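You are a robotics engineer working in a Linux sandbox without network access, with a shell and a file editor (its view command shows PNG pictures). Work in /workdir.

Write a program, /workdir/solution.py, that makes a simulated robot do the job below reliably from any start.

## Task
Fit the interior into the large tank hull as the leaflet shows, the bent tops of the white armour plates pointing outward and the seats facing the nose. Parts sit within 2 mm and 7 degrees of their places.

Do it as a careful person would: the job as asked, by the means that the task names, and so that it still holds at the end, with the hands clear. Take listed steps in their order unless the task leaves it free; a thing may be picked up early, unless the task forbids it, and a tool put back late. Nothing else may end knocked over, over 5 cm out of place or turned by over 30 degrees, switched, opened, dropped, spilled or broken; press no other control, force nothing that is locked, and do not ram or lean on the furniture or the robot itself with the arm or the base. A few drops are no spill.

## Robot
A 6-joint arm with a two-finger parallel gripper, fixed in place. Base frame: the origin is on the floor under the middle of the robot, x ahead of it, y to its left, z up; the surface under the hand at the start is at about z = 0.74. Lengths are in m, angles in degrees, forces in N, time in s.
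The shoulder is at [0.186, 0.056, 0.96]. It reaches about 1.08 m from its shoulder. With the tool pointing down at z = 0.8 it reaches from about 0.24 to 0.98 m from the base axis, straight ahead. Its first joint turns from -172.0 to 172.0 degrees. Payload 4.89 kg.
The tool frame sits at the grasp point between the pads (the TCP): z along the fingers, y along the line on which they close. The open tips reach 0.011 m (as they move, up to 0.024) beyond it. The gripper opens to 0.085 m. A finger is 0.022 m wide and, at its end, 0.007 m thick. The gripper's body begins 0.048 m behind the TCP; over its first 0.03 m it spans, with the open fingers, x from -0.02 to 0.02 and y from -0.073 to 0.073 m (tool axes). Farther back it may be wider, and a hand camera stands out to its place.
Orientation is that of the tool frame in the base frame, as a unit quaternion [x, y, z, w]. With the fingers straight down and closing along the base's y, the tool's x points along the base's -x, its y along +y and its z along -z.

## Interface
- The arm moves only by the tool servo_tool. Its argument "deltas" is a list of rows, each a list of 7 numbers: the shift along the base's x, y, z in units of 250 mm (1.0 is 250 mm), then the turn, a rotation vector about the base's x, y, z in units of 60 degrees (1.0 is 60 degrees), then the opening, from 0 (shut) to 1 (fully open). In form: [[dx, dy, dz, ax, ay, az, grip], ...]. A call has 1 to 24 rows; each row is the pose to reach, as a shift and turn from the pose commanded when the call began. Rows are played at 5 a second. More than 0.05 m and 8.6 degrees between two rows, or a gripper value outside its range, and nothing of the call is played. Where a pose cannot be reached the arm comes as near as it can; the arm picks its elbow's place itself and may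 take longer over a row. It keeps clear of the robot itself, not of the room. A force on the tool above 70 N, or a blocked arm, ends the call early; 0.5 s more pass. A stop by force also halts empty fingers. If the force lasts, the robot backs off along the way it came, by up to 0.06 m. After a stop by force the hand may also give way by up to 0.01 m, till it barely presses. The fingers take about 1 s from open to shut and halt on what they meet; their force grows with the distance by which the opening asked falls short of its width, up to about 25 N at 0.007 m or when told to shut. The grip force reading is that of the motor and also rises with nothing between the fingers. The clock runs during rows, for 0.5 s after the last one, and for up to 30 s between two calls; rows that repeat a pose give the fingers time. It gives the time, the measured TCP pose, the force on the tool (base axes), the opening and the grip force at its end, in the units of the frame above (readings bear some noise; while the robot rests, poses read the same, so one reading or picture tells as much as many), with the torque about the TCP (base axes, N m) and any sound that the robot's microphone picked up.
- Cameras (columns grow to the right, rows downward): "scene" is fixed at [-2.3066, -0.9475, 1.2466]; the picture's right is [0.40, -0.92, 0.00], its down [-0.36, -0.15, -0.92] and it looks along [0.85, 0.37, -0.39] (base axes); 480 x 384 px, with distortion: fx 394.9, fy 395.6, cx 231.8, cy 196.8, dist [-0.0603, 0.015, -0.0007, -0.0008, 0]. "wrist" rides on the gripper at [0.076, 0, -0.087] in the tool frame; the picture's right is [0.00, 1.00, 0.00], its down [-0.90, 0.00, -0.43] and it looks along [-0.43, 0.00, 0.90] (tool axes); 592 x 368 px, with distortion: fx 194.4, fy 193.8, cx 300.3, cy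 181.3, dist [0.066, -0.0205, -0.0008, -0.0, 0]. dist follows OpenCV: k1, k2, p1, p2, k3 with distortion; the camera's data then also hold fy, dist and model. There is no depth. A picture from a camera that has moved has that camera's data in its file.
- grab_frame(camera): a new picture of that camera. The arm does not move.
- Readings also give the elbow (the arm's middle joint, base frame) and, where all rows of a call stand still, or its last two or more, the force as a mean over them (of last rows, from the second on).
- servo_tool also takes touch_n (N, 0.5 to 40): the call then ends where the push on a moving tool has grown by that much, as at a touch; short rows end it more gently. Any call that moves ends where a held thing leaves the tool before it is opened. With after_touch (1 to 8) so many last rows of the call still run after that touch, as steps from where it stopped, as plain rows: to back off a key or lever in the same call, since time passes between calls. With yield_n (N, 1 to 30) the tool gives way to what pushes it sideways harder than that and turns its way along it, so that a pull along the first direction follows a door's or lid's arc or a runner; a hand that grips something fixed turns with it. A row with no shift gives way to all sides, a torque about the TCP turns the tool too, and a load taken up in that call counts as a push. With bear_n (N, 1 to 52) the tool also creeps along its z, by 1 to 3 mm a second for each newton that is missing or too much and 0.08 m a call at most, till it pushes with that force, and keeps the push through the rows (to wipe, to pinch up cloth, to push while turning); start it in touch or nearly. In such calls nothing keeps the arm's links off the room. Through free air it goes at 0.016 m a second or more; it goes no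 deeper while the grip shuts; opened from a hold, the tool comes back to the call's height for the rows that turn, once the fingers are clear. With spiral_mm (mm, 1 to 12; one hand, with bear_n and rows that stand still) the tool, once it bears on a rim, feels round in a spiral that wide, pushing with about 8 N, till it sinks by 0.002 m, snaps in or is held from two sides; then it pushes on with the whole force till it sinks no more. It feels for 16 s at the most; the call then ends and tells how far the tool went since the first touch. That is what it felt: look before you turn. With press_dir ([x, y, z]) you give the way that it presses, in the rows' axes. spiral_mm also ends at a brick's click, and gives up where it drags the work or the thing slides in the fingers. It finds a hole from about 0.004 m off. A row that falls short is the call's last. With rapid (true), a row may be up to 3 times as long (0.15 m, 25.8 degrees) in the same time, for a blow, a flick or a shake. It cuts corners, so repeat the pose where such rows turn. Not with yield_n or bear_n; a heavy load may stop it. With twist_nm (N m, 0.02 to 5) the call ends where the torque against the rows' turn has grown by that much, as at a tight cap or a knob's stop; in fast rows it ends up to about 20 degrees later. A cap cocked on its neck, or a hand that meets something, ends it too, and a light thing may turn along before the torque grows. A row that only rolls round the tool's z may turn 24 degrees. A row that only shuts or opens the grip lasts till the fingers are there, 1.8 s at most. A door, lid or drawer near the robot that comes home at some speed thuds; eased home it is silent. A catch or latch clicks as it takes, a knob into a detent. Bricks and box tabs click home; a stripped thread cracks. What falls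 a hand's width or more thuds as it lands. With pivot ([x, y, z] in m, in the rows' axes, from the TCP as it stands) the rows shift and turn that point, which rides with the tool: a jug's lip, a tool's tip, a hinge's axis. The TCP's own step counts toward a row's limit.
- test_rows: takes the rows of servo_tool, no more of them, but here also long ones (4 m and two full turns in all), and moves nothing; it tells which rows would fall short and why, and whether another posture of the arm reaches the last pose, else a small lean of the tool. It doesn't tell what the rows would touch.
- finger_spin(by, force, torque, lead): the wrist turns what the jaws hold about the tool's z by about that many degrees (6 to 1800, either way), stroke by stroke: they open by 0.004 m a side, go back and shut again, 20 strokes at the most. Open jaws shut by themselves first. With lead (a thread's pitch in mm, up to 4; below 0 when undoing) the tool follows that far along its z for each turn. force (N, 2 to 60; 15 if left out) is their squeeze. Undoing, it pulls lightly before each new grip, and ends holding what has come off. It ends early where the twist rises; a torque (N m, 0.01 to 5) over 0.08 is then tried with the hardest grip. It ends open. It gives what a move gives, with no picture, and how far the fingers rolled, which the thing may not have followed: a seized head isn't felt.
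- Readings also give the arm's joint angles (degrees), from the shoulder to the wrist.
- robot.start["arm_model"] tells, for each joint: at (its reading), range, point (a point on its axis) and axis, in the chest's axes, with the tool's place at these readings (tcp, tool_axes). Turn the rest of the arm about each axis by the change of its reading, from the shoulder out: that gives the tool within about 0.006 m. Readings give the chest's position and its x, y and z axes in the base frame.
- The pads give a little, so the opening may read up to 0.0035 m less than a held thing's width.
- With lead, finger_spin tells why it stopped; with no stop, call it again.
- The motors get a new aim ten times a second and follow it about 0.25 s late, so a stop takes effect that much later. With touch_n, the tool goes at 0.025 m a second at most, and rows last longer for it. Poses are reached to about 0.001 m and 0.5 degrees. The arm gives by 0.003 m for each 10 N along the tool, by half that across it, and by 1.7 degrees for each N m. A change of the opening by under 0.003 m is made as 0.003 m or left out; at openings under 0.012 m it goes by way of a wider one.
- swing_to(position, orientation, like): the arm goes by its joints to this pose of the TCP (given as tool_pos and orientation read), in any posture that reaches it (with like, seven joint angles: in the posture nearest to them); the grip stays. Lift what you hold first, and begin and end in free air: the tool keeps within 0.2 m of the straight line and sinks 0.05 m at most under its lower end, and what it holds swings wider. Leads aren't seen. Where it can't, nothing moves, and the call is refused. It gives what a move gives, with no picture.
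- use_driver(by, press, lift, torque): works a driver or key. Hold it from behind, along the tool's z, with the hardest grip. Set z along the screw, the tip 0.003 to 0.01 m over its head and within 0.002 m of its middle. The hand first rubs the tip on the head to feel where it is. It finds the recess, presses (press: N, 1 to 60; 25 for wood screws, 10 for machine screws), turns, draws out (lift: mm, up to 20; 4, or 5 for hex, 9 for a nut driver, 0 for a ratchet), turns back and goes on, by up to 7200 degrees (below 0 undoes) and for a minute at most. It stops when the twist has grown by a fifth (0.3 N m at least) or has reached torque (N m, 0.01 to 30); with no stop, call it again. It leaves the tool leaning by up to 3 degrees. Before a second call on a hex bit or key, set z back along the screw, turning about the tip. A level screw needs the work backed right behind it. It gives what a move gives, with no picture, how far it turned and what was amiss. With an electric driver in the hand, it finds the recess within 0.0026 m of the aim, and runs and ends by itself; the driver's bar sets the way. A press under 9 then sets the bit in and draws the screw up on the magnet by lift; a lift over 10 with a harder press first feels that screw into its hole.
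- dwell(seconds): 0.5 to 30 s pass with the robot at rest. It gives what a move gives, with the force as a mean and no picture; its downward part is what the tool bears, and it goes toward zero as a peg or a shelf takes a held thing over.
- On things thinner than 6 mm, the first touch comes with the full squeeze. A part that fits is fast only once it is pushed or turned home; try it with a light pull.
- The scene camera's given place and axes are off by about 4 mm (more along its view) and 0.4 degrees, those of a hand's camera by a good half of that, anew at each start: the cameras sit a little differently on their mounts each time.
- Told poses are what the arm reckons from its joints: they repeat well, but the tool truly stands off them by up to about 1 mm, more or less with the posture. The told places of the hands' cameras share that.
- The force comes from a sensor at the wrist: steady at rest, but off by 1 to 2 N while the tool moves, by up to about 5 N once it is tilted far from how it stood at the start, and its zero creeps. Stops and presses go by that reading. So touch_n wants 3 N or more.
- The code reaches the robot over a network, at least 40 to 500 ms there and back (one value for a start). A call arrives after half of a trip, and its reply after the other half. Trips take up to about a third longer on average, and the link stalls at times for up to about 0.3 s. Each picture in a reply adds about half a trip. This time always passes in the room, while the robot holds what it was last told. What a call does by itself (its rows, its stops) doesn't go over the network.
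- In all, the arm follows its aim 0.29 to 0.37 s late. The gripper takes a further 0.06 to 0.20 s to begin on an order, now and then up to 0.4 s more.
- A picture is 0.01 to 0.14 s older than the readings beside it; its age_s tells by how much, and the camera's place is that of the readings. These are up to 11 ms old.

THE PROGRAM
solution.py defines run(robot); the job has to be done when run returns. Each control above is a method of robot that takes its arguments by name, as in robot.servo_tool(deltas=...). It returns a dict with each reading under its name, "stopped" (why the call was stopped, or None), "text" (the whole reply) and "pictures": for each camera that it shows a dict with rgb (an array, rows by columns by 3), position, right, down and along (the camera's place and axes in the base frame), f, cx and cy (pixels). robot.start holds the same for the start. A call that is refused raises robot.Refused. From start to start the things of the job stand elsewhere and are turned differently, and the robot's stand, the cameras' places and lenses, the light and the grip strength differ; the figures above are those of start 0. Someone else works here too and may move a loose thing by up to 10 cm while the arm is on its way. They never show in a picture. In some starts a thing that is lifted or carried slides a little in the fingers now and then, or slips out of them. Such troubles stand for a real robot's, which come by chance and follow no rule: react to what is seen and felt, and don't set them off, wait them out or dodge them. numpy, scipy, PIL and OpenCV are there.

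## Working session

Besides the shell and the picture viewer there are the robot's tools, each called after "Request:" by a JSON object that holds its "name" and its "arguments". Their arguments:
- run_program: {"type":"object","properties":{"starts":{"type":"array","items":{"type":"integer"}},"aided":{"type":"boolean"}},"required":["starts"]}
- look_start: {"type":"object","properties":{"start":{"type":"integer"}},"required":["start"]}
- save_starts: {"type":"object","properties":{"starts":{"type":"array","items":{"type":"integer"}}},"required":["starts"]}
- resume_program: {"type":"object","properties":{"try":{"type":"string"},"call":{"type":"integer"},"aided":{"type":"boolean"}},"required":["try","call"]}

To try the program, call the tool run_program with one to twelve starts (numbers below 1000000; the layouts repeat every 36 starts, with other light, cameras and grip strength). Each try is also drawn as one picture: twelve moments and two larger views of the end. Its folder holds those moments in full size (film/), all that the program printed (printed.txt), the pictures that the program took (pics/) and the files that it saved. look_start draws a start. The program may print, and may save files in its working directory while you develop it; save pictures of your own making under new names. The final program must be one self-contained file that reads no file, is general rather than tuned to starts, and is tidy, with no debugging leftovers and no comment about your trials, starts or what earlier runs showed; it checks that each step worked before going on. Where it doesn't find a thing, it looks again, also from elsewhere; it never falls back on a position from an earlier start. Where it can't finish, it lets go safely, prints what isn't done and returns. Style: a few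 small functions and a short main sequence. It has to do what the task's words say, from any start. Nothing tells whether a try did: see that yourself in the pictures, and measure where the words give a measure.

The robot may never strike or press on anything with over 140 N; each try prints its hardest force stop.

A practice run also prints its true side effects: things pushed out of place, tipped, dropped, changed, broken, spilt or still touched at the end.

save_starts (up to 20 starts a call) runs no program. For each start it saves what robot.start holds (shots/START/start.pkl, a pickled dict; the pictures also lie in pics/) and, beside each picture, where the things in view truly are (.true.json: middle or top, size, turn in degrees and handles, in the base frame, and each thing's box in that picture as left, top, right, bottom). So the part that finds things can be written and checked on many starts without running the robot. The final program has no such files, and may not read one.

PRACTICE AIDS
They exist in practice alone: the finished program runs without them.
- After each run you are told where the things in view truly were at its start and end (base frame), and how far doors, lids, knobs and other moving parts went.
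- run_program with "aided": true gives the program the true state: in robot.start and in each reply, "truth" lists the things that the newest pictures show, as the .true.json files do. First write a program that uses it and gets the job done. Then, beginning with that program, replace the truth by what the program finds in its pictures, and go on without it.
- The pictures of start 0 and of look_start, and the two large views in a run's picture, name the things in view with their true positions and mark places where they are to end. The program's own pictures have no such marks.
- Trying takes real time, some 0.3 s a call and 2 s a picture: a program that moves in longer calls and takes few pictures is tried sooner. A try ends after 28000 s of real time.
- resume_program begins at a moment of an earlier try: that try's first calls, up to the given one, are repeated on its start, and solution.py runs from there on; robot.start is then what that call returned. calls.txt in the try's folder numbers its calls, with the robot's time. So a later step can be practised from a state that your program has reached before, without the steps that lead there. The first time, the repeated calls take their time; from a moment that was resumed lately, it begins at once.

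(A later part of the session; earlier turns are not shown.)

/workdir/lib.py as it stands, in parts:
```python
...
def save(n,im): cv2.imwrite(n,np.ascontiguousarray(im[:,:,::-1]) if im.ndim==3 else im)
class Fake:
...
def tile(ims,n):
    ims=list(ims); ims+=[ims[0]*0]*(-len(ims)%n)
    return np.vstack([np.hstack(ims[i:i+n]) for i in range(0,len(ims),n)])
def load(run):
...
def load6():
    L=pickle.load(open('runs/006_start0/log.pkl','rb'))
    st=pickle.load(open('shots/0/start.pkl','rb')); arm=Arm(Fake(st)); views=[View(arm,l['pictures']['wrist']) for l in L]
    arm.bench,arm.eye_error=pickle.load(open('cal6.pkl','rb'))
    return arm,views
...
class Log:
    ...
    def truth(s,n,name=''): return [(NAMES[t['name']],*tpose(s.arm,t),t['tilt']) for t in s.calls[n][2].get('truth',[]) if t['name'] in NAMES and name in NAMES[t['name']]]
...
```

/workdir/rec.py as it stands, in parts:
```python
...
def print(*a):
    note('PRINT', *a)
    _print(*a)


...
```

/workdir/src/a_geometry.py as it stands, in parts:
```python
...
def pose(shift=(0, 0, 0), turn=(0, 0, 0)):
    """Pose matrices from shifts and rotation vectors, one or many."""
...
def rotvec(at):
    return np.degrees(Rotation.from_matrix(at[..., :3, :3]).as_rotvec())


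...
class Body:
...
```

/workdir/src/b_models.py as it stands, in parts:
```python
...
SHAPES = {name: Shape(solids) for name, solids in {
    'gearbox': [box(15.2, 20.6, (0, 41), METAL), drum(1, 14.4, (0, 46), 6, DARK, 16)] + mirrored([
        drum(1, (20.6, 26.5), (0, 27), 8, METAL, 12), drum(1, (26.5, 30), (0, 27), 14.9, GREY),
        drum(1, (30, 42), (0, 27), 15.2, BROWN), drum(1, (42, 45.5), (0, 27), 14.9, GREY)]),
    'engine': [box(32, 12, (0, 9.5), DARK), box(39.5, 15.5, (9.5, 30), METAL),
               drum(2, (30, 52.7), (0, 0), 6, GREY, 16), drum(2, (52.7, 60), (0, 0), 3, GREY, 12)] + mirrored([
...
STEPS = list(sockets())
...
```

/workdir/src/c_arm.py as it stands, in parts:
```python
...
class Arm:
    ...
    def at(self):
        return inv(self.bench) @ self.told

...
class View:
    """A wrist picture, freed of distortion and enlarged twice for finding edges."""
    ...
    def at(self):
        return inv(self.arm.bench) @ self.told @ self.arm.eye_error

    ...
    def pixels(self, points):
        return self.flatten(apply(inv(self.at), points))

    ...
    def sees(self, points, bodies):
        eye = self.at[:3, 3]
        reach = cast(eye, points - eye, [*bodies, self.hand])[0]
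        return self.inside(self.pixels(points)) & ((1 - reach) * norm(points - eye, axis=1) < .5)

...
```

Request:
{"name": "run_program", "arguments": {"starts": [400,401,402,403,404,405,406,407,408,409,410,411]}}

```text
start 400: the program ran to its end; ended at 1501 s after 661 calls; force stops 0; side effects: none; picture: runs/030_start400/film.png
truly, at the start (base frame, m): model gearbox middle [0.73, -0.327, 0.774], turned 141.0 degrees; model engine middle [0.696, -0.223, 0.778], turned 171.0 degrees; round air cleaner middle [0.185, -0.738, 0.754], turned 31.0 degrees; fan bulkhead middle [0.707, -0.431, 0.775], turned -135.0 degrees; engine bulkhead middle [0.36, -0.778, 0.775], turned -135.0 degrees; model radiator middle [0.768, -0.365, 0.776], turned -135.0 degrees; floor locker middle [0.186, -0.898, 0.75], turned -49.0 degrees; crew seat middle [0.294, -0.87, 0.77], turned -17.0 degrees; long inner armour plate middle [0.538, -0.34, 0.776], turned 45.0 degrees; medium inner armour plate middle [0.221, -0.671, 0.754], turned -89.0 degrees; short inner armour plate middle [0.471, -0.334, 0.752], turned -122.0 degrees; model radiator middle [0.806, -0.403, 0.776], turned -135.0 degrees; floor locker middle [0.256, -0.974, 0.75], turned -63.0 degrees; crew seat middle [0.346, -0.9, 0.77], turned -80.0 degrees; long inner armour plate middle [0.384, -0.512, 0.776], turned -135.0 degrees; medium inner armour plate middle [0.344, -0.465, 0.752], turned 138.0 degrees
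truly, at the end (base frame, m): model gearbox middle [0.618, -0.485, 0.802], turned 45.0 degrees; model engine middle [0.558, -0.545, 0.806], turned -135.0 degrees; round air cleaner middle [0.558, -0.545, 0.835], turned -144.0 degrees; fan bulkhead middle [0.596, -0.507, 0.803], turned -135.0 degrees; engine bulkhead middle [0.521, -0.582, 0.803], turned 45.0 degrees; model radiator middle [0.588, -0.577, 0.804], turned -135.0 degrees; floor locker middle [0.497, -0.606, 0.786], turned 45.0 degrees; crew seat middle [0.415, -0.657, 0.798], turned -135.0 degrees; long inner armour plate middle [0.458, -0.57, 0.804], turned 45.0 degrees; medium inner armour plate middle [0.42, -0.608, 0.804], turned 45.0 degrees; short inner armour plate middle [0.391, -0.638, 0.804], turned 45.0 degrees; model radiator middle [0.527, -0.514, 0.804], turned 45.0 degrees; floor locker middle [0.467, -0.636, 0.786], turned 45.0 degrees; crew seat middle [0.445, -0.687, 0.798], turned -135.0 degrees; long inner armour plate middle [0.532, -0.645, 0.804], turned -135.0 degrees; medium inner armour plate middle [0.495, -0.682, 0.804], turned -135.0 degrees
the air cleaner is not where it was
All parts are fitted.

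start 401: the program ran to its end; ended at 1613 s after 694 calls; force stops 0; side effects: none; picture: runs/030_start401/film.png
truly, at the start (base frame, m): model gearbox middle [0.49, -0.349, 0.774], turned -135.0 degrees; model engine middle [0.594, -0.286, 0.775], turned -6.0 degrees; round air cleaner middle [0.024, -0.724, 0.752], turned -110.0 degrees; fan bulkhead middle [0.566, -0.502, 0.775], turned -135.0 degrees; engine bulkhead middle [0.219, -0.849, 0.775], turned -135.0 degrees; model radiator middle [0.626, -0.436, 0.776], turned -135.0 degrees; floor locker middle [0.148, -0.825, 0.758], turned 53.0 degrees; crew seat middle [0.104, -1.011, 0.762], turned 117.0 degrees; long inner armour plate middle [0.396, -0.41, 0.776], turned 45.0 degrees; medium inner armour plate middle [0.131, -0.643, 0.754], turned -45.0 degrees; model radiator middle [0.665, -0.474, 0.776], turned -135.0 degrees; floor locker middle [0.06, -0.94, 0.755], turned 179.0 degrees; crew seat middle [-0.01, -0.88, 0.753], turned -147.0 degrees; long inner armour plate middle [0.243, -0.582, 0.776], turned -135.0 degrees; medium inner armour plate middle [0.207, -0.53, 0.752], turned 0.0 degrees; short inner armour plate middle [0.013, -0.806, 0.754], turned -178.0 degrees
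truly, at the end (base frame, m): model gearbox middle [0.477, -0.556, 0.802], turned -135.0 degrees; model engine middle [0.416, -0.616, 0.806], turned 45.0 degrees; round air cleaner middle [0.416, -0.616, 0.835], turned 93.0 degrees; fan bulkhead middle [0.454, -0.578, 0.803], turned 45.0 degrees; engine bulkhead middle [0.379, -0.653, 0.803], turned 45.0 degrees; model radiator middle [0.447, -0.647, 0.804], turned -135.0 degrees; floor locker middle [0.355, -0.677, 0.786], turned 45.0 degrees; crew seat middle [0.274, -0.729, 0.798], turned -135.0 degrees; long inner armour plate middle [0.317, -0.641, 0.804], turned 45.0 degrees; medium inner armour plate middle [0.353, -0.753, 0.804], turned -135.0 degrees; short inner armour plate middle [0.249, -0.709, 0.804], turned 45.0 degrees; model radiator middle [0.385, -0.585, 0.804], turned -135.0 degrees; floor locker middle [0.325, -0.707, 0.786], turned -135.0 degrees; crew seat middle [0.304, -0.758, 0.798], turned -135.0 degrees; long inner armour plate middle [0.391, -0.716, 0.804], turned -135.0 degrees; medium inner armour plate middle [0.279, -0.679, 0.804], turned 45.0 degrees
All parts are fitted.

start 402: the program ran to its end; ended at 1405 s after 551 calls; force stops 0; side effects: none; picture: runs/030_start402/film.png
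truly, at the start (base frame, m): model gearbox middle [0.714, -0.267, 0.774], turned 147.0 degrees; model engine middle [0.768, -0.434, 0.77], turned -135.0 degrees; round air cleaner middle [0.193, -0.606, 0.754], turned -60.0 degrees; fan bulkhead middle [0.672, -0.396, 0.775], turned -135.0 degrees; engine bulkhead middle [0.325, -0.742, 0.775], turned -135.0 degrees; model radiator middle [0.733, -0.33, 0.776], turned -135.0 degrees; floor locker middle [0.229, -0.693, 0.758], turned 101.0 degrees; crew seat middle [0.109, -0.783, 0.762], turned 41.0 degrees; medium inner armour plate middle [0.32, -0.419, 0.752], turned 19.0 degrees; floor locker middle [0.284, -0.877, 0.758], turned -56.0 degrees; crew seat middle [0.135, -0.855, 0.762], turned -120.0 degrees; long inner armour plate middle [0.349, -0.476, 0.776], turned -135.0 degrees; medium inner armour plate middle [0.363, -0.387, 0.754], turned -62.0 degrees; short inner armour plate middle [0.247, -0.526, 0.754], turned 174.0 degrees; hull project board middle [0.449, -0.52, 0.75], turned -135.0 degrees; large tank hull middle [0.481, -0.552, 0.783], turned -135.0 degrees
truly, at the end (base frame, m): model gearbox middle [0.583, -0.45, 0.802], turned 45.0 degrees; model engine middle [0.523, -0.51, 0.806], turned 45.0 degrees; round air cleaner middle [0.523, -0.51, 0.835], turned 114.0 degrees; fan bulkhead middle [0.56, -0.472, 0.803], turned -135.0 degrees; engine bulkhead middle [0.486, -0.547, 0.803], turned -135.0 degrees; model radiator middle [0.553, -0.541, 0.804], turned -135.0 degrees; floor locker middle [0.462, -0.571, 0.786], turned -135.0 degrees; crew seat middle [0.41, -0.652, 0.798], turned -135.0 degrees; long inner armour plate middle [0.423, -0.535, 0.804], turned 45.0 degrees;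 medium inner armour plate middle [0.46, -0.647, 0.804], turned -135.0 degrees; short inner armour plate middle [0.356, -0.604, 0.804], turned 45.0 degrees; model radiator middle [0.491, -0.479, 0.804], turned -135.0 degrees; floor locker middle [0.432, -0.6, 0.786], turned -135.0 degrees; crew seat middle [0.38, -0.622, 0.798], turned -136.0 degrees; long inner armour plate middle [0.497, -0.609, 0.804], turned -135.0 degrees; medium inner armour plate middle [0.386, -0.572, 0.804], turned 45.0 degrees
All parts are fitted.

start 403: the program ran to its end; ended at 1756 s after 644 calls; force stops 0; side effects: none; picture: runs/030_start403/film.png
truly, at the start (base frame, m): model gearbox middle [0.561, -0.278, 0.774], turned -135.0 degrees; model engine middle [0.645, -0.255, 0.778], turned 78.0 degrees; round air cleaner middle [0.096, -0.764, 0.754], turned -170.0 degrees; engine bulkhead middle [0.29, -0.778, 0.775], turned -135.0 degrees; floor locker middle [0.301, -0.853, 0.758], turned -162.0 degrees; crew seat middle [0.22, -0.981, 0.762], turned 55.0 degrees; medium inner armour plate middle [0.153, -0.628, 0.754], turned 161.0 degrees; floor locker middle [0.189, -0.784, 0.758], turned -74.0 degrees; crew seat middle [0.24, -0.827, 0.77], turned 145.0 degrees; long inner armour plate middle [0.313, -0.512, 0.776], turned -135.0 degrees
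truly, at the end (base frame, m): model gearbox middle [0.547, -0.484, 0.802], turned -135.0 degrees; model engine middle [0.487, -0.545, 0.806], turned 45.0 degrees; round air cleaner middle [0.487, -0.545, 0.835], turned -162.0 degrees; fan bulkhead middle [0.525, -0.507, 0.803], turned -135.0 degrees; engine bulkhead middle [0.448, -0.583, 0.803], turned 45.0 degrees; model radiator middle [0.518, -0.576, 0.804], turned 45.0 degrees; floor locker middle [0.426, -0.605, 0.786], turned -135.0 degrees; crew seat middle [0.345, -0.657, 0.798], turned -135.0 degrees; long inner armour plate middle [0.387, -0.57, 0.804], turned 45.0 degrees; medium inner armour plate middle [0.424, -0.682, 0.804], turned -135.0 degrees; short inner armour plate middle [0.32, -0.638, 0.804], turned 45.0 degrees; model radiator middle [0.456, -0.514, 0.804], turned 45.0 degrees; floor locker middle [0.396, -0.635, 0.786], turned -135.0 degrees; crew seat middle [0.374, -0.687, 0.798], turned -135.0 degrees; long inner armour plate middle [0.461, -0.644, 0.804], turned -135.0 degrees; medium inner armour plate middle [0.35, -0.607, 0.804], turned 45.0 degrees
the arm was stopped on its way
the engine was not gripped well
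the medium plate could not be lifted
All parts are fitted.

start 404: the program ran to its end; ended at 1250 s after 551 calls; force stops 0; side effects: none; picture: runs/030_start404/film.png
truly, at the start (base frame, m): model gearbox middle [0.549, -0.198, 0.774], turned 53.0 degrees; model engine middle [0.615, -0.283, 0.778], turned -135.0 degrees; round air cleaner middle [0.062, -0.722, 0.754], turned -41.0 degrees; fan bulkhead middle [0.601, -0.396, 0.775], turned -135.0 degrees; engine bulkhead middle [0.255, -0.742, 0.775], turned -135.0 degrees; model radiator middle [0.662, -0.33, 0.776], turned -135.0 degrees; floor locker middle [0.254, -0.877, 0.756], turned -135.0 degrees; crew seat middle [0.206, -0.8, 0.77], turned -140.0 degrees; long inner armour plate middle [0.432, -0.304, 0.776], turned 45.0 degrees; medium inner armour plate middle [0.144, -0.572, 0.758], turned -39.0 degrees; short inner armour plate middle [0.441, -0.223, 0.752], turned -9.0 degrees; model radiator middle [0.7, -0.368, 0.776], turned -135.0 degrees; floor locker middle [0.238, -0.777, 0.758], turned 43.0 degrees; crew seat middle [0.168, -0.93, 0.762], turned -39.0 degrees; long inner armour plate middle [0.278, -0.476, 0.776], turned -135.0 degrees; medium inner armour plate middle [0.349, -0.349, 0.754], turned 148.0 degrees
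truly, at the end (base frame, m): model gearbox middle [0.511, -0.45, 0.802], turned 45.0 degrees; model engine middle [0.451, -0.511, 0.806], turned 45.0 degrees; round air cleaner middle [0.451, -0.51, 0.835], turned -43.0 degrees; fan bulkhead middle [0.489, -0.472, 0.803], turned -135.0 degrees; engine bulkhead middle [0.414, -0.547, 0.803], turned 45.0 degrees; model radiator middle [0.482, -0.542, 0.804], turned 45.0 degrees; floor locker middle [0.36, -0.601, 0.786], turned 45.0 degrees; crew seat middle [0.338, -0.652, 0.798], turned -135.0 degrees; long inner armour plate middle [0.352, -0.535, 0.804], turned 45.0 degrees; medium inner armour plate middle [0.388, -0.647, 0.804], turned -135.0 degrees; short inner armour plate middle [0.284, -0.603, 0.804], turned 45.0 degrees; model radiator middle [0.42, -0.479, 0.804], turned -135.0 degrees; floor locker middle [0.39, -0.571, 0.786], turned -135.0 degrees; crew seat middle [0.309, -0.623, 0.798], turned -135.0 degrees; long inner armour plate middle [0.426, -0.61, 0.804], turned -135.0 degrees; medium inner armour plate middle [0.314, -0.573, 0.804], turned 45.0 degrees
All parts are fitted.

start 405: the program ran to its end; ended at 1700 s after 634 calls; force stops 0; side effects: none; picture: runs/030_start405/film.png
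truly, at the start (base frame, m): model gearbox middle [0.596, -0.243, 0.774], turned -135.0 degrees; model engine middle [0.691, -0.241, 0.778], turned -31.0 degrees; round air cleaner middle [0.207, -0.654, 0.754], turned 105.0 degrees; engine bulkhead middle [0.325, -0.743, 0.775], turned -135.0 degrees; floor locker middle [0.266, -0.772, 0.758], turned -158.0 degrees; crew seat middle [0.241, -0.702, 0.77], turned -70.0 degrees; long inner armour plate middle [0.502, -0.305, 0.776], turned 45.0 degrees; medium inner armour plate middle [0.129, -0.699, 0.754], turned -134.0 degrees; short inner armour plate middle [0.577, -0.272, 0.754], turned -134.0 degrees; floor locker middle [0.336, -0.864, 0.756], turned -7.0 degrees; crew seat middle [0.227, -0.942, 0.762], turned -6.0 degrees; long inner armour plate middle [0.349, -0.476, 0.776], turned -135.0 degrees; medium inner armour plate middle [0.279, -0.534, 0.755], turned 42.0 degrees; duster middle [0.049, -1.056, 0.756], its own corners [[-0.038, -1.06, 0.741], [-0.015, -0.981, 0.743], [0.123, -1.104, 0.741], [0.046, -1.151, 0.741]], 27% lying open
truly, at the end (base frame, m): model gearbox middle [0.582, -0.451, 0.802], turned -135.0 degrees; model engine middle [0.522, -0.51, 0.806], turned 45.0 degrees; fan bulkhead middle [0.56, -0.472, 0.803], turned -135.0 degrees; engine bulkhead middle [0.485, -0.547, 0.803], turned -135.0 degrees; model radiator middle [0.553, -0.542, 0.804], turned 45.0 degrees; floor locker middle [0.461, -0.571, 0.786], turned -135.0 degrees; crew seat middle [0.409, -0.652, 0.798], turned -135.0 degrees; long inner armour plate middle [0.422, -0.535, 0.804], turned 45.0 degrees; medium inner armour plate middle [0.385, -0.573, 0.804], turned 45.0 degrees; short inner armour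 plate middle [0.355, -0.604, 0.804], turned 45.0 degrees; model radiator middle [0.491, -0.479, 0.804], turned 45.0 degrees; floor locker middle [0.431, -0.6, 0.786], turned -135.0 degrees; crew seat middle [0.38, -0.623, 0.798], turned -135.0 degrees; long inner armour plate middle [0.497, -0.61, 0.804], turned -135.0 degrees; medium inner armour plate middle [0.459, -0.647, 0.804], turned -135.0 degrees; large tank hull middle [0.481, -0.551, 0.783], turned -135.0 degrees
the engine could not be lifted
the medium plate is not where it was
All parts are fitted.

start 406: the program ran to its end; ended at 1785 s after 645 calls; force stops 0; side effects: none; picture: runs/030_start406/film.png
truly, at the start (base frame, m): model gearbox middle [0.5, -0.164, 0.772], turned -113.0 degrees; model engine middle [0.599, -0.125, 0.778], turned -106.0 degrees; fan bulkhead middle [0.636, -0.361, 0.775], turned -135.0 degrees; engine bulkhead middle [0.29, -0.707, 0.775], turned -135.0 degrees; model radiator middle [0.697, -0.294, 0.776], turned -135.0 degrees; floor locker middle [0.096, -0.77, 0.75], turned -109.0 degrees; crew seat middle [0.209, -0.701, 0.77], turned -135.0 degrees; long inner armour plate middle [0.467, -0.269, 0.776], turned 45.0 degrees; medium inner armour plate middle [0.477, -0.328, 0.754], turned -97.0 degrees; short inner armour plate middle [0.456, -0.219, 0.753], turned -150.0 degrees; model radiator middle [0.735, -0.332, 0.776], turned -135.0 degrees; floor locker middle [0.153, -0.64, 0.758], turned 137.0 degrees; long inner armour plate middle [0.314, -0.441, 0.776], turned -135.0 degrees
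truly, at the end (base frame, m): model gearbox middle [0.546, -0.415, 0.802], turned 45.0 degrees; model engine middle [0.486, -0.475, 0.806], turned 45.0 degrees; round air cleaner middle [0.485, -0.475, 0.835], turned -66.0 degrees; fan bulkhead middle [0.524, -0.437, 0.803], turned -135.0 degrees; engine bulkhead middle [0.449, -0.512, 0.803], turned -135.0 degrees; model radiator middle [0.517, -0.506, 0.804], turned 45.0 degrees; floor locker middle [0.396, -0.566, 0.786], turned -135.0 degrees; crew seat middle [0.374, -0.617, 0.798], turned -135.0 degrees; long inner armour plate middle [0.387, -0.5, 0.804], turned 45.0 degrees; medium inner armour plate middle [0.35, -0.539, 0.804], turned 45.0 degrees; short inner armour plate middle [0.32, -0.569, 0.804], turned 45.0 degrees; model radiator middle [0.455, -0.444, 0.804], turned 45.0 degrees; floor locker middle [0.426, -0.536, 0.786], turned 45.0 degrees; crew seat middle [0.344, -0.588, 0.798], turned -135.0 degrees; long inner armour plate middle [0.461, -0.575, 0.804], turned -135.0 degrees; large tank hull middle [0.445, -0.516, 0.783], turned -135.0 degrees
the radiator did not go into its place
no grip was found on the medium plate, so it was pushed
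All parts are fitted.

start 407: the program ran to its end; ended at 1628 s after 661 calls; force stops 0; side effects: none; picture: runs/030_start407/film.png
truly, at the start (base frame, m): model gearbox middle [0.672, -0.182, 0.774], turned -86.0 degrees; model engine middle [0.686, -0.283, 0.778], turned -135.0 degrees; round air cleaner middle [0.081, -0.684, 0.754], turned 145.0 degrees; fan bulkhead middle [0.672, -0.396, 0.775], turned -135.0 degrees; engine bulkhead middle [0.325, -0.743, 0.775], turned -135.0 degrees; model radiator middle [0.732, -0.33, 0.776], turned -135.0 degrees; floor locker middle [0.324, -0.82, 0.758], turned 89.0 degrees; crew seat middle [0.202, -0.788, 0.77], turned 109.0 degrees; long inner armour plate middle [0.502, -0.305, 0.776], turned 45.0 degrees; medium inner armour plate middle [0.132, -0.64, 0.754], turned 32.0 degrees; short inner armour plate middle [0.518, -0.238, 0.755], turned 179.0 degrees; model radiator middle [0.771, -0.368, 0.776], turned -135.0 degrees; floor locker middle [0.164, -0.864, 0.75], turned 40.0 degrees; crew seat middle [0.252, -0.651, 0.77], turned -125.0 degrees; long inner armour plate middle [0.349, -0.476, 0.776], turned -135.0 degrees; medium inner armour plate middle [0.359, -0.388, 0.753], turned -123.0 degrees
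truly, at the end (base frame, m): model gearbox middle [0.583, -0.45, 0.802], turned 45.0 degrees; model engine middle [0.523, -0.51, 0.806], turned 45.0 degrees; round air cleaner middle [0.523, -0.51, 0.835], turned 171.0 degrees; fan bulkhead middle [0.561, -0.472, 0.803], turned -135.0 degrees; engine bulkhead middle [0.486, -0.547, 0.803], turned 45.0 degrees; floor locker middle [0.462, -0.571, 0.786], turned 45.0 degrees; crew seat middle [0.381, -0.623, 0.798], turned -135.0 degrees; long inner armour plate middle [0.423, -0.536, 0.804], turned 45.0 degrees; medium inner armour plate middle [0.386, -0.573, 0.804], turned 45.0 degrees; short inner armour plate middle [0.357, -0.604, 0.804], turned 45.0 degrees; model radiator middle [0.491, -0.479, 0.804], turned -135.0 degrees; floor locker middle [0.432, -0.601, 0.786], turned -135.0 degrees; crew seat middle [0.41, -0.652, 0.798], turned -135.0 degrees; long inner armour plate middle [0.497, -0.61, 0.804], turned -135.0 degrees; short inner armour plate middle [0.43, -0.678, 0.804], turned -135.0 degrees; large tank hull middle [0.482, -0.551, 0.783], turned -135.0 degrees
the seat is not where it was
the short plate is not where it was
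All parts are fitted.

start 408: the program ran to its end; ended at 1414 s after 589 calls; force stops 0; side effects: none; picture: runs/030_start408/film.png
truly, at the start (base frame, m): model gearbox middle [0.525, -0.243, 0.774], turned -135.0 degrees; model engine middle [0.573, -0.158, 0.778], turned -22.0 degrees; fan bulkhead middle [0.601, -0.396, 0.775], turned -135.0 degrees; engine bulkhead middle [0.255, -0.742, 0.775], turned -135.0 degrees; model radiator middle [0.662, -0.33, 0.776], turned -135.0 degrees; floor locker middle [0.116, -0.901, 0.75], turned 58.0 degrees; long inner armour plate middle [0.432, -0.304, 0.776], turned 45.0 degrees; medium inner armour plate middle [0.249, -0.433, 0.754], turned -117.0 degrees; short inner armour plate middle [0.491, -0.273, 0.754], turned -49.0 degrees; model radiator middle [0.7, -0.368, 0.776], turned -135.0 degrees; floor locker middle [0.2, -0.916, 0.757], turned -31.0 degrees; crew seat middle [0.055, -0.804, 0.762], turned -97.0 degrees; long inner armour plate middle [0.278, -0.476, 0.776], turned -135.0 degrees; medium inner armour plate middle [0.346, -0.336, 0.754], turned -138.0 degrees; large tank hull middle [0.41, -0.552, 0.783], turned -135.0 degrees; hull project board middle [0.378, -0.52, 0.75], turned -135.0 degrees
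truly, at the end (base frame, m): model gearbox middle [0.511, -0.45, 0.802], turned -135.0 degrees; model engine middle [0.451, -0.51, 0.806], turned 45.0 degrees; round air cleaner middle [0.451, -0.51, 0.835], turned -82.0 degrees; fan bulkhead middle [0.489, -0.472, 0.803], turned -135.0 degrees; engine bulkhead middle [0.414, -0.547, 0.803], turned -135.0 degrees; model radiator middle [0.482, -0.541, 0.804], turned -135.0 degrees; floor locker middle [0.36, -0.601, 0.786], turned 45.0 degrees; crew seat middle [0.338, -0.652, 0.798], turned -135.0 degrees; long inner armour plate middle [0.351, -0.536, 0.804], turned 45.0 degrees; short inner armour plate middle [0.284, -0.603, 0.804], turned 45.0 degrees; model radiator middle [0.42, -0.48, 0.804], turned -135.0 degrees; floor locker middle [0.39, -0.571, 0.786], turned 45.0 degrees; crew seat middle [0.308, -0.623, 0.798], turned -135.0 degrees; long inner armour plate middle [0.426, -0.61, 0.804], turned -135.0 degrees; medium inner armour plate middle [0.314, -0.573, 0.804], turned 45.0 degrees; short inner armour plate middle [0.357, -0.678, 0.804], turned -135.0 degrees
the locker was not gripped well
the arm was stopped on its way
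All parts are fitted.

start 409: the program ran to its end; ended at 1799 s after 670 calls; force stops 0; side effects: none; picture: runs/030_start409/film.png
truly, at the start (base frame, m): model gearbox middle [0.721, -0.353, 0.774], turned 58.0 degrees; model engine middle [0.813, -0.293, 0.776], turned 24.0 degrees; round air cleaner middle [0.226, -0.718, 0.754], turned 142.0 degrees; engine bulkhead middle [0.396, -0.813, 0.775], turned -135.0 degrees; model radiator middle [0.803, -0.4, 0.776], turned -135.0 degrees; floor locker middle [0.214, -0.797, 0.758], turned -174.0 degrees; crew seat middle [0.218, -0.911, 0.762], turned -105.0 degrees; long inner armour plate middle [0.573, -0.375, 0.776], turned 45.0 degrees; medium inner armour plate middle [0.252, -0.665, 0.754], turned 119.0 degrees; short inner armour plate middle [0.663, -0.24, 0.754], turned -93.0 degrees; floor locker middle [0.355, -0.946, 0.758], turned -49.0 degrees; crew seat middle [0.265, -0.879, 0.77], turned 103.0 degrees; long inner armour plate middle [0.42, -0.547, 0.776], turned -135.0 degrees; medium inner armour plate middle [0.474, -0.412, 0.753], turned -83.0 degrees; short inner armour plate middle [0.286, -0.602, 0.753], turned -135.0 degrees
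truly, at the end (base frame, m): model gearbox middle [0.652, -0.52, 0.802], turned 45.0 degrees; model engine middle [0.592, -0.58, 0.806], turned -135.0 degrees; round air cleaner middle [0.592, -0.58, 0.835], turned -145.0 degrees; fan bulkhead middle [0.63, -0.542, 0.803], turned -135.0 degrees; engine bulkhead middle [0.554, -0.619, 0.803], turned 45.0 degrees; model radiator middle [0.623, -0.612, 0.804], turned 45.0 degrees; floor locker middle [0.501, -0.671, 0.786], turned -135.0 degrees; crew seat middle [0.45, -0.693, 0.798], turned -135.0 degrees; long inner armour plate middle [0.492, -0.606, 0.804], turned 45.0 degrees; medium inner armour plate middle [0.529, -0.717, 0.804], turned -135.0 degrees; short inner armour plate middle [0.425, -0.674, 0.804], turned 45.0 degrees; model radiator middle [0.56, -0.55, 0.804], turned 45.0 degrees; floor locker middle [0.531, -0.641, 0.786], turned 45.0 degrees; crew seat middle [0.48, -0.723, 0.798], turned -136.0 degrees; long inner armour plate middle [0.567, -0.68, 0.804], turned -135.0 degrees; medium inner armour plate middle [0.455, -0.643, 0.804], turned 45.0 degrees
the arm was stopped on its way
the engine bulkhead did not go into its place
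All parts are fitted.

start 410: the program ran to its end; ended at 1407 s after 589 calls; force stops 0; side effects: none; picture: runs/030_start410/film.png
truly, at the start (base frame, m): model gearbox middle [0.667, -0.243, 0.774], turned -135.0 degrees; model engine middle [0.731, -0.178, 0.778], turned -57.0 degrees; fan bulkhead middle [0.742, -0.396, 0.775], turned -135.0 degrees; engine bulkhead middle [0.396, -0.742, 0.775], turned -135.0 degrees; model radiator middle [0.803, -0.33, 0.776], turned -135.0 degrees; long inner armour plate middle [0.573, -0.305, 0.776], turned 45.0 degrees; medium inner armour plate middle [0.355, -0.571, 0.754], turned -46.0 degrees; short inner armour plate middle [0.39, -0.513, 0.757], turned 41.0 degrees; model radiator middle [0.841, -0.368, 0.776], turned -135.0 degrees; floor locker middle [0.242, -0.886, 0.75], turned 137.0 degrees; long inner armour plate middle [0.42, -0.476, 0.776], turned -135.0 degrees; medium inner armour plate middle [0.685, -0.333, 0.754], turned 138.0 degrees; short inner armour plate middle [0.165, -0.682, 0.754], turned -51.0 degrees
truly, at the end (base frame, m): model gearbox middle [0.653, -0.45, 0.802], turned -135.0 degrees; model engine middle [0.593, -0.51, 0.806], turned -135.0 degrees; round air cleaner middle [0.593, -0.51, 0.835], turned 28.0 degrees; fan bulkhead middle [0.631, -0.472, 0.803], turned -135.0 degrees; engine bulkhead middle [0.556, -0.547, 0.803], turned 45.0 degrees; model radiator middle [0.624, -0.541, 0.804], turned 45.0 degrees; floor locker middle [0.502, -0.6, 0.786], turned -135.0 degrees; crew seat middle [0.451, -0.622, 0.798], turned -135.0 degrees; long inner armour plate middle [0.494, -0.535, 0.804], turned 45.0 degrees; medium inner armour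 plate middle [0.53, -0.647, 0.804], turned -135.0 degrees; model radiator middle [0.562, -0.479, 0.804], turned 45.0 degrees; floor locker middle [0.532, -0.571, 0.786], turned -135.0 degrees; crew seat middle [0.481, -0.652, 0.798], turned -135.0 degrees; long inner armour plate middle [0.568, -0.609, 0.804], turned -135.0 degrees; medium inner armour plate middle [0.457, -0.574, 0.804], turned 45.0 degrees; short inner armour plate middle [0.426, -0.603, 0.804], turned 45.0 degrees
All parts are fitted.

start 411: the program ran to its end; ended at 1527 s after 662 calls; force stops 0; side effects: none; picture: runs/030_start411/film.png
truly, at the start (base frame, m): model gearbox middle [0.472, -0.181, 0.774], turned 135.0 degrees; model engine middle [0.645, -0.148, 0.761], turned 130.0 degrees; round air cleaner middle [0.031, -0.69, 0.754], turned -167.0 degrees; fan bulkhead middle [0.566, -0.361, 0.775], turned -135.0 degrees; engine bulkhead middle [0.219, -0.707, 0.775], turned -135.0 degrees; model radiator middle [0.626, -0.294, 0.776], turned -135.0 degrees; floor locker middle [0.084, -0.874, 0.75], turned -53.0 degrees; crew seat middle [0.137, -0.711, 0.77], turned -90.0 degrees; long inner armour plate middle [0.396, -0.269, 0.776], turned 45.0 degrees; medium inner armour plate middle [0.027, -0.565, 0.752], turned -123.0 degrees; short inner armour plate middle [0.32, -0.396, 0.754], turned -60.0 degrees; model radiator middle [0.665, -0.332, 0.776], turned -135.0 degrees; floor locker middle [0.171, -0.878, 0.757], turned 59.0 degrees; crew seat middle [0.134, -0.632, 0.77], turned 155.0 degrees; long inner armour plate middle [0.243, -0.441, 0.776], turned -135.0 degrees; medium inner armour plate middle [0.226, -0.365, 0.752], turned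 -114.0 degrees
truly, at the end (base frame, m): model gearbox middle [0.477, -0.416, 0.802], turned 45.0 degrees; model engine middle [0.417, -0.475, 0.806], turned 45.0 degrees; fan bulkhead middle [0.455, -0.437, 0.803], turned 45.0 degrees; engine bulkhead middle [0.379, -0.512, 0.803], turned -135.0 degrees; model radiator middle [0.448, -0.507, 0.804], turned -135.0 degrees; floor locker middle [0.326, -0.566, 0.786], turned 45.0 degrees; crew seat middle [0.274, -0.587, 0.798], turned -135.0 degrees; long inner armour plate middle [0.317, -0.5, 0.804], turned 45.0 degrees; medium inner armour plate middle [0.28, -0.539, 0.804], turned 45.0 degrees; short inner armour plate middle [0.323, -0.643, 0.804], turned -135.0 degrees; model radiator middle [0.385, -0.444, 0.804], turned -135.0 degrees; floor locker middle [0.355, -0.536, 0.786], turned -135.0 degrees; crew seat middle [0.304, -0.617, 0.798], turned -135.0 degrees; long inner armour plate middle [0.391, -0.575, 0.804], turned -135.0 degrees; medium inner armour plate middle [0.354, -0.612, 0.804], turned -135.0 degrees; short inner armour plate middle [0.25, -0.569, 0.804], turned 45.0 degrees
All parts are fitted.
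```

```bash
cd /workdir && cat > endchk.py <<'E'
from lib import *
K=dict(g='gearbox',e='engine',a='air cleaner',f='fan bulkhead',b='engine bulkhead',r='radiator',k='locker',s='seat',L='long plate',M='medium plate',S='short plate')
def check(start,text):
    it=[(w[0],*map(float,w[1:].split(','))) for w in text.split()]; hull=[i for i in it if i[0]=='H']; it=[i for i in it if i[0]!='H']
    R=pose(turn=-135*Z)[:3,:3]; P=[(K[n],R.T@(x,-y,z-748),t) for n,x,y,z,t in it]
    o=P[1][1]*(1,1,0)+(58,0,0); rows=[]
    def match(n,p): return min(((k,g) for k,(m,gs) in enumerate(STEPS) if m==n for g in gs[:1]),key=lambda kg:norm(Body(SHAPES[n],kg[1].at).middle-(p-o)))
    o=o+np.mean([p-o-Body(SHAPES[n],match(n,p)[1].at).middle for n,p,t in P if 'plate' not in n and 'bulk' not in n],0)*(1,1,0)
    if hull: o=R.T@(hull[0][1],-hull[0][2],0)
    got=set(); worst={}
    for n,p,t in P:
        k,g=match(n,p); got.add(k); d=p-o-Body(SHAPES[n],g.at).middle; yaw=(t+135-rotvec(g.at)[2]+180)%360-180
        if len(STEPS[k][1])>1: yaw=0 if n=='air cleaner' else (yaw+90)%180-90
        c='plate' if 'plate' in n else 'bulk' if 'bulk' in n else 'rest'
        worst[c]=np.maximum(worst.get(c,0),[*np.abs(d),abs(yaw)])
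    print(start,'hull' if hull else 'fit ',*['%s %s'%(c,np.round(w,1).tolist()) for c,w in sorted(worst.items())],'unlisted:',[(k,STEPS[k][0]) for k in range(len(STEPS)) if k not in got])
if __name__=='__main__':
    for l in sys.stdin:
        if l.strip(): check(*l.split(':'))
E
python3 endchk.py <<'E'
400: g618,485,802,45 e558,545,806,-135 a558,545,835,0 f596,507,803,-135 b521,582,803,45 r588,577,804,-135 k497,606,786,45 s415,657,798,-135 L458,570,804,45 M420,608,804,45 S391,638,804,45 r527,514,804,45 k467,636,786,45 s445,687,798,-135 L532,645,804,-135 M495,682,804,-135
401: g477,556,802,-135 e416,616,806,45 a416,616,835,0 f454,578,803,45 b379,653,803,45 r447,647,804,-135 k355,677,786,45 s274,729,798,-135 L317,641,804,45 M353,753,804,-135 S249,709,804,45 r385,585,804,-135 k325,707,786,-135 s304,758,798,-135 L391,716,804,-135 M279,679,804,45
402: g583,450,802,45 e523,510,806,45 a523,510,835,0 f560,472,803,-135 b486,547,803,-135 r553,541,804,-135 k462,571,786,-135 s410,652,798,-135 L423,535,804,45 M460,647,804,-135 S356,604,804,45 r491,479,804,-135 k432,600,786,-135 s380,622,798,-136 L497,609,804,-135 M386,572,804,45
403: g547,484,802,-135 e487,545,806,45 a487,545,835,0 f525,507,803,-135 b448,583,803,45 r518,576,804,45 k426,605,786,-135 s345,657,798,-135 L387,570,804,45 M424,682,804,-135 S320,638,804,45 r456,514,804,45 k396,635,786,-135 s374,687,798,-135 L461,644,804,-135 M350,607,804,45
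404: g511,450,802,45 e451,511,806,45 a451,510,835,0 f489,472,803,-135 b414,547,803,45 r482,542,804,45 k360,601,786,45 s338,652,798,-135 L352,535,804,45 M388,647,804,-135 S284,603,804,45 r420,479,804,-135 k390,571,786,-135 s309,623,798,-135 L426,610,804,-135 M314,573,804,45
405: g582,451,802,-135 e522,510,806,45 f560,472,803,-135 b485,547,803,-135 r553,542,804,45 k461,571,786,-135 s409,652,798,-135 L422,535,804,45 M385,573,804,45 S355,604,804,45 r491,479,804,45 k431,600,786,-135 s380,623,798,-135 L497,610,804,-135 M459,647,804,-135 H481,551,783,-135
406: g546,415,802,45 e486,475,806,45 a485,475,835,0 f524,437,803,-135 b449,512,803,-135 r517,506,804,45 k396,566,786,-135 s374,617,798,-135 L387,500,804,45 M350,539,804,45 S320,569,804,45 r455,444,804,45 k426,536,786,45 s344,588,798,-135 L461,575,804,-135 H445,516,783,-135
407: g583,450,802,45 e523,510,806,45 a523,510,835,0 f561,472,803,-135 b486,547,803,45 k462,571,786,45 s381,623,798,-135 L423,536,804,45 M386,573,804,45 S357,604,804,45 r491,479,804,-135 k432,601,786,-135 s410,652,798,-135 L497,610,804,-135 S430,678,804,-135 H482,551,783,-135
408: g511,450,802,-135 e451,510,806,45 a451,510,835,0 f489,472,803,-135 b414,547,803,-135 r482,541,804,-135 k360,601,786,45 s338,652,798,-135 L351,536,804,45 S284,603,804,45 r420,480,804,-135 k390,571,786,45 s308,623,798,-135 L426,610,804,-135 M314,573,804,45 S357,678,804,-135
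409: g652,520,802,45 e592,580,806,-135 a592,580,835,0 f630,542,803,-135 b554,619,803,45 r623,612,804,45 k501,671,786,-135 s450,693,798,-135 L492,606,804,45 M529,717,804,-135 S425,674,804,45 r560,550,804,45 k531,641,786,45 s480,723,798,-136 L567,680,804,-135 M455,643,804,45
410: g653,450,802,-135 e593,510,806,-135 a593,510,835,0 f631,472,803,-135 b556,547,803,45 r624,541,804,45 k502,600,786,-135 s451,622,798,-135 L494,535,804,45 M530,647,804,-135 r562,479,804,45 k532,571,786,-135 s481,652,798,-135 L568,609,804,-135 M457,574,804,45 S426,603,804,45
411: g477,416,802,45 e417,475,806,45 f455,437,803,45 b379,512,803,-135 r448,507,804,-135 k326,566,786,45 s274,587,798,-135 L317,500,804,45 M280,539,804,45 S323,643,804,-135 r385,444,804,-135 k355,536,786,-135 s304,617,798,-135 L391,575,804,-135 M354,612,804,-135 S250,569,804,45
E
python3 -c "
import cv2; print(cv2.imread('runs/030_start400/film.png').shape)"; ls runs/030_start400/pics | tail -4
```

```text
400 fit  bulk [0.1, 0.2, 0.0, 0.0] plate [0.8, 2.5, 0.0, 0.0] rest [1.1, 0.8, 0.5, 0.0] unlisted: [(13, 'short plate')]
401 fit  bulk [0.3, 0.2, 0.0, 0.0] plate [0.4, 2.5, 0.0, 0.0] rest [0.7, 0.5, 0.5, 0.0] unlisted: [(13, 'short plate')]
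402 fit  bulk [0.7, 0.4, 0.0, 0.0] plate [0.6, 2.3, 0.0, 0.0] rest [0.4, 0.5, 0.5, 1.0] unlisted: [(13, 'short plate')]
403 fit  bulk [2.6, 0.4, 0.0, 0.0] plate [0.5, 2.3, 0.0, 0.0] rest [0.4, 0.5, 0.5, 0.0] unlisted: [(13, 'short plate')]
404 fit  bulk [0.1, 0.2, 0.0, 0.0] plate [0.7, 2.5, 0.0, 0.0] rest [0.4, 0.7, 0.5, 0.0] unlisted: [(13, 'short plate')]
405 hull bulk [0.3, 0.0, 0.0, 0.0] plate [0.6, 2.6, 0.0, 0.0] rest [0.9, 0.7, 0.5, 0.0] unlisted: [(2, 'air cleaner'), (13, 'short plate')]
406 hull bulk [0.3, 0.0, 0.0, 0.0] plate [0.4, 2.6, 0.0, 0.0] rest [0.7, 0.7, 0.5, 0.0] unlisted: [(12, 'medium plate'), (13, 'short plate')]
407 hull bulk [0.3, 0.0, 0.0, 0.0] plate [1.1, 2.6, 0.0, 0.0] rest [0.7, 0.5, 0.5, 0.0] unlisted: [(3, 'radiator'), (12, 'medium plate')]
408 fit  bulk [0.1, 0.0, 0.0, 0.0] plate [0.9, 2.6, 0.0, 0.0] rest [0.7, 0.9, 0.5, 0.0] unlisted: [(12, 'medium plate')]
409 fit  bulk [2.0, 0.5, 0.0, 0.0] plate [0.7, 2.4, 0.0, 0.0] rest [1.0, 0.7, 0.5, 1.0] unlisted: [(13, 'short plate')]
410 fit  bulk [0.4, 0.1, 0.0, 0.0] plate [0.5, 2.0, 0.0, 0.0] rest [0.4, 0.6, 0.5, 0.0] unlisted: [(13, 'short plate')]
411 fit  bulk [0.5, 0.5, 0.0, 0.0] plate [0.7, 2.5, 0.0, 0.0] rest [0.6, 0.9, 0.5, 0.0] unlisted: [(2, 'air cleaner')]
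(1000, 1280, 3)
714_wrist.json
714_wrist.png
716_wrist.json
716_wrist.png
```

View /workdir/runs/030_start406/film.png

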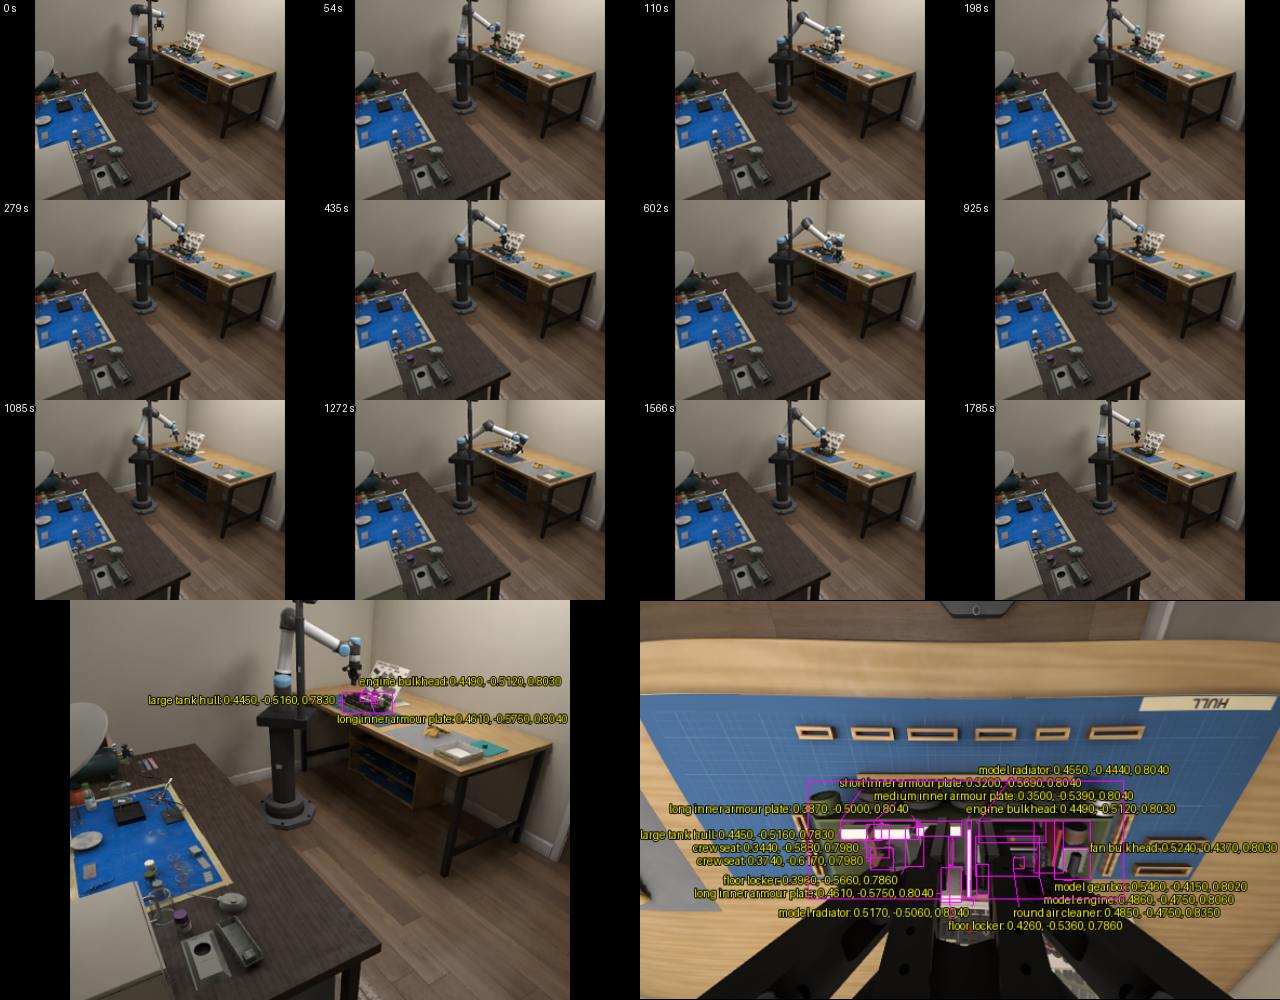

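```bash
cd /workdir && ls runs | grep -E '^02[34]' | tr '\n' ' '; cat > t2.py <<'E'
from lib import *
import itertools
for run in sorted(glob.glob('runs/027_*'))[:7]:
    L=Log(run[5:]); ser={}; now=0
    for n,c in enumerate(L.calls):
        now=c[2].get('time_s',now)
        for nm,p,yaw,t in (L.truth(n,'plate') if 'truth' in c[2] else []):
            if abs(p[2]-56.4)<1.2 and 45<abs(p[1])<56: ser.setdefault((nm[0],int(p[1]>0)),[]).append((now,t,abs(p[1])-50.4))
    print(run[5:],'end %.0f'%now)
    for k,s in ser.items():
        print('  ',k,' '.join('%d°@%.0f-%.0f(%.1f)'%(t,g[0][0]-s[0][0],g[-1][0]-s[0][0],g[-1][2]) for t,g in ((t,list(g)) for t,g in itertools.groupby(s,key=lambda r:r[1]))))
E
python3 t2.py
```

```text
023_start101 023_start103 023_start104 023_start106 023_start108 023_start110 023_start111 023_start112 023_start114 023_start118 023_start123 023_start125 027_start288 end 1353
   ('l', 1) 0°@0-0(-0.6) 3°@2-47(0.8) 5°@51-649(1.6)
   ('m', 1) 0°@0-0(-0.6) 3°@1-1(0.1) 5°@4-555(1.5)
   ('s', 1) 0°@0-0(-0.6) 3°@2-2(0.8) 5°@4-450(1.5)
   ('l', 0) 0°@0-53(1.6) 1°@57-162(1.6) 2°@164-178(2.3) 3°@179-194(2.3) 4°@195-196(2.3) 5°@198-414(2.3)
   ('m', 0) 1°@0-58(1.6) 2°@60-147(1.6)
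   ('s', 0) 0°@0-37(0.9)
027_start294 end 1388
   ('l', 1) 1°@0-0(0.5) 3°@1-56(1.2) 4°@59-84(1.9) 5°@86-595(1.9)
   ('m', 1) 0°@0-0(-0.2) 3°@1-32(1.3) 4°@38-38(1.3) 5°@40-491(2.0)
   ('s', 1) 1°@0-0(-0.1) 4°@1-1(1.3) 5°@4-350(2.7)
   ('l', 0) 1°@0-0(0.5) 2°@2-88(1.2) 3°@94-113(1.9) 4°@114-114(1.9) 5°@117-298(1.9)
   ('m', 0) 0°@0-0(-0.2) 3°@2-2(1.2) 5°@4-175(1.9)
   ('s', 0) 1°@0-0(-0.3) 2°@2-2(1.2) 3°@4-40(1.2)
027_start298 end 1542
   ('l', 1) 1°@0-0(-0.5) 3°@1-1(0.9) 5°@4-699(2.3)
   ('m', 1) 1°@0-0(-0.5) 3°@1-1(0.9) 5°@4-599(2.3)
   ('s', 1) 0°@0-48(0.2) 1°@50-73(0.2) 2°@75-81(0.2) 5°@83-454(2.3)
   ('l', 0) 0°@0-44(0.1) 1°@48-309(0.1)
027_start301 end 1303
   ('l', 1) 0°@0-0(0.4) 3°@1-1(1.9) 2°@3-46(1.9) 3°@47-92(2.6) 4°@93-94(2.6) 5°@98-576(3.3)
   ('m', 1) 0°@0-0(-0.3) 3°@1-1(1.2) 5°@3-478(2.6)
   ('s', 1) 0°@0-0(-0.3) 3°@2-2(1.2) 5°@4-286(3.3)
   ('l', 0) 0°@0-73(0.6) 1°@84-95(0.6) 5°@98-250(1.3)
   ('m', 0) 1°@0-129(-0.1)
   ('s', 0) 1°@0-35(-0.1)
027_start303 end 1613
   ('l', 1) 3°@0-0(1.6) 2°@2-23(1.6) 3°@106-129(2.3) 4°@131-142(2.3) 5°@209-750(2.3)
   ('m', 1) 1°@0-0(0.9) 2°@1-1(1.6) 5°@3-622(2.3)
   ('s', 1) 1°@0-66(1.5) 2°@142-284(1.5) 3°@287-449(1.5) 5°@452-490(3.0)
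   ('l', 0) 1°@0-0(-0.6) 3°@1-1(0.9) 5°@3-438(2.3)
   ('m', 0) 0°@0-120(0.2) 1°@122-203(0.2)
   ('s', 0) 0°@0-28(0.2)
027_start305 end 1394
   ('l', 1) 0°@0-0(-0.4) 1°@2-94(0.3) 2°@98-101(1.0) 5°@102-676(2.4)
   ('m', 1) 1°@0-0(0.3) 0°@1-96(0.3) 1°@97-140(1.0) 2°@142-163(1.7) 3°@165-214(1.7) 5°@217-498(2.4)
   ('s', 1) 1°@0-60(1.0) 2°@111-156(1.0) 3°@158-166(1.7) 4°@169-182(1.7) 5°@211-326(2.4)
   ('l', 0) 0°@0-0(0.0) 3°@1-1(1.4) 5°@4-280(2.2)
   ('m', 0) 0°@0-75(0.7) 1°@118-158(0.0)
   ('s', 0) 1°@0-0(0.0) 3°@1-1(0.7) 2°@3-39(0.7)
027_start309 end 1410
   ('l', 1) 0°@0-0(-0.2) 3°@1-1(1.2) 5°@4-593(2.6)
   ('m', 1) 0°@0-140(0.5) 1°@143-239(0.5) 2°@242-386(0.5) 3°@389-400(1.9) 5°@403-441(1.9)
   ('s', 1) 0°@0-131(0.5) 1°@133-299(0.5) 2°@302-338(0.5)
   ('l', 0) 1°@0-0(-0.2) 3°@2-32(1.3) 4°@34-50(1.3) 5°@53-298(2.7)
   ('m', 0) 1°@0-144(0.6) 2°@147-161(2.0) 3°@162-199(2.0)
   ('s', 0) 0°@0-0(0.6) 3°@1-1(2.0) 2°@4-38(2.0)
```

```bash
cd /workdir && cat > endpic.py <<'E'
from lib import *
def endviews(run,engine):
    arm=Arm(Fake(pickle.load(open('shots/0/start.pkl','rb')))); arm.bench=pose((engine[0],-engine[1],748),-135*Z)@pose((58,0,0)); out=[]
    for f in sorted(glob.glob('runs/%s/pics/*_wrist.json'%run),key=lambda f:int(os.path.basename(f).split('_')[0]))[-8:]:
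        j=json.load(open(f)); j['rgb']=cv2.imread(f[:-5]+'.png')[:,:,::-1].copy(); out.append(View(arm,j))
    return out
def crop(vs,c,half,n):
    c=np.array(c,float); pts=c+np.array([(a,b,0) for a in(-half,0,half) for b in(-half*.8,0,half*.8)])
    v=max(vs,key=lambda v:v.sees(pts,[]).sum()-norm((v.at[:3,3]-c)[:2])/100)
    g=((np.arange(n)+.5)/n*2-1)*half; P=c+g[None,:,None]*X-g[:,None,None]*Y
    sp=(2*v.pixels(P)+.5).astype(np.float32); return (255*(cv2.remap(v.fine,sp[...,0],sp[...,1],cv2.INTER_CUBIC)/255.)**.8).astype(np.uint8)
if __name__=='__main__':
    ims=[]
    for a in sys.argv[2:]:
        s,x,y=a.split(','); vs=endviews(sys.argv[1]+'_start'+s,(float(x),float(y)))
        im=np.hstack([crop(vs,(-85,0,80),85,230),crop(vs,(80,0,80),85,230)]); cv2.putText(im,s,(3,16),0,.55,(255,255,0),2); ims.append(im)
    save('v/a.png',tile(ims,3))
E
python3 endpic.py 030 400,558,545 401,416,616 402,523,510 403,487,545 404,451,511 405,522,510 406,486,475 407,523,510 408,451,510 409,592,580 410,593,510 411,417,475
```

```text
(no output)
```

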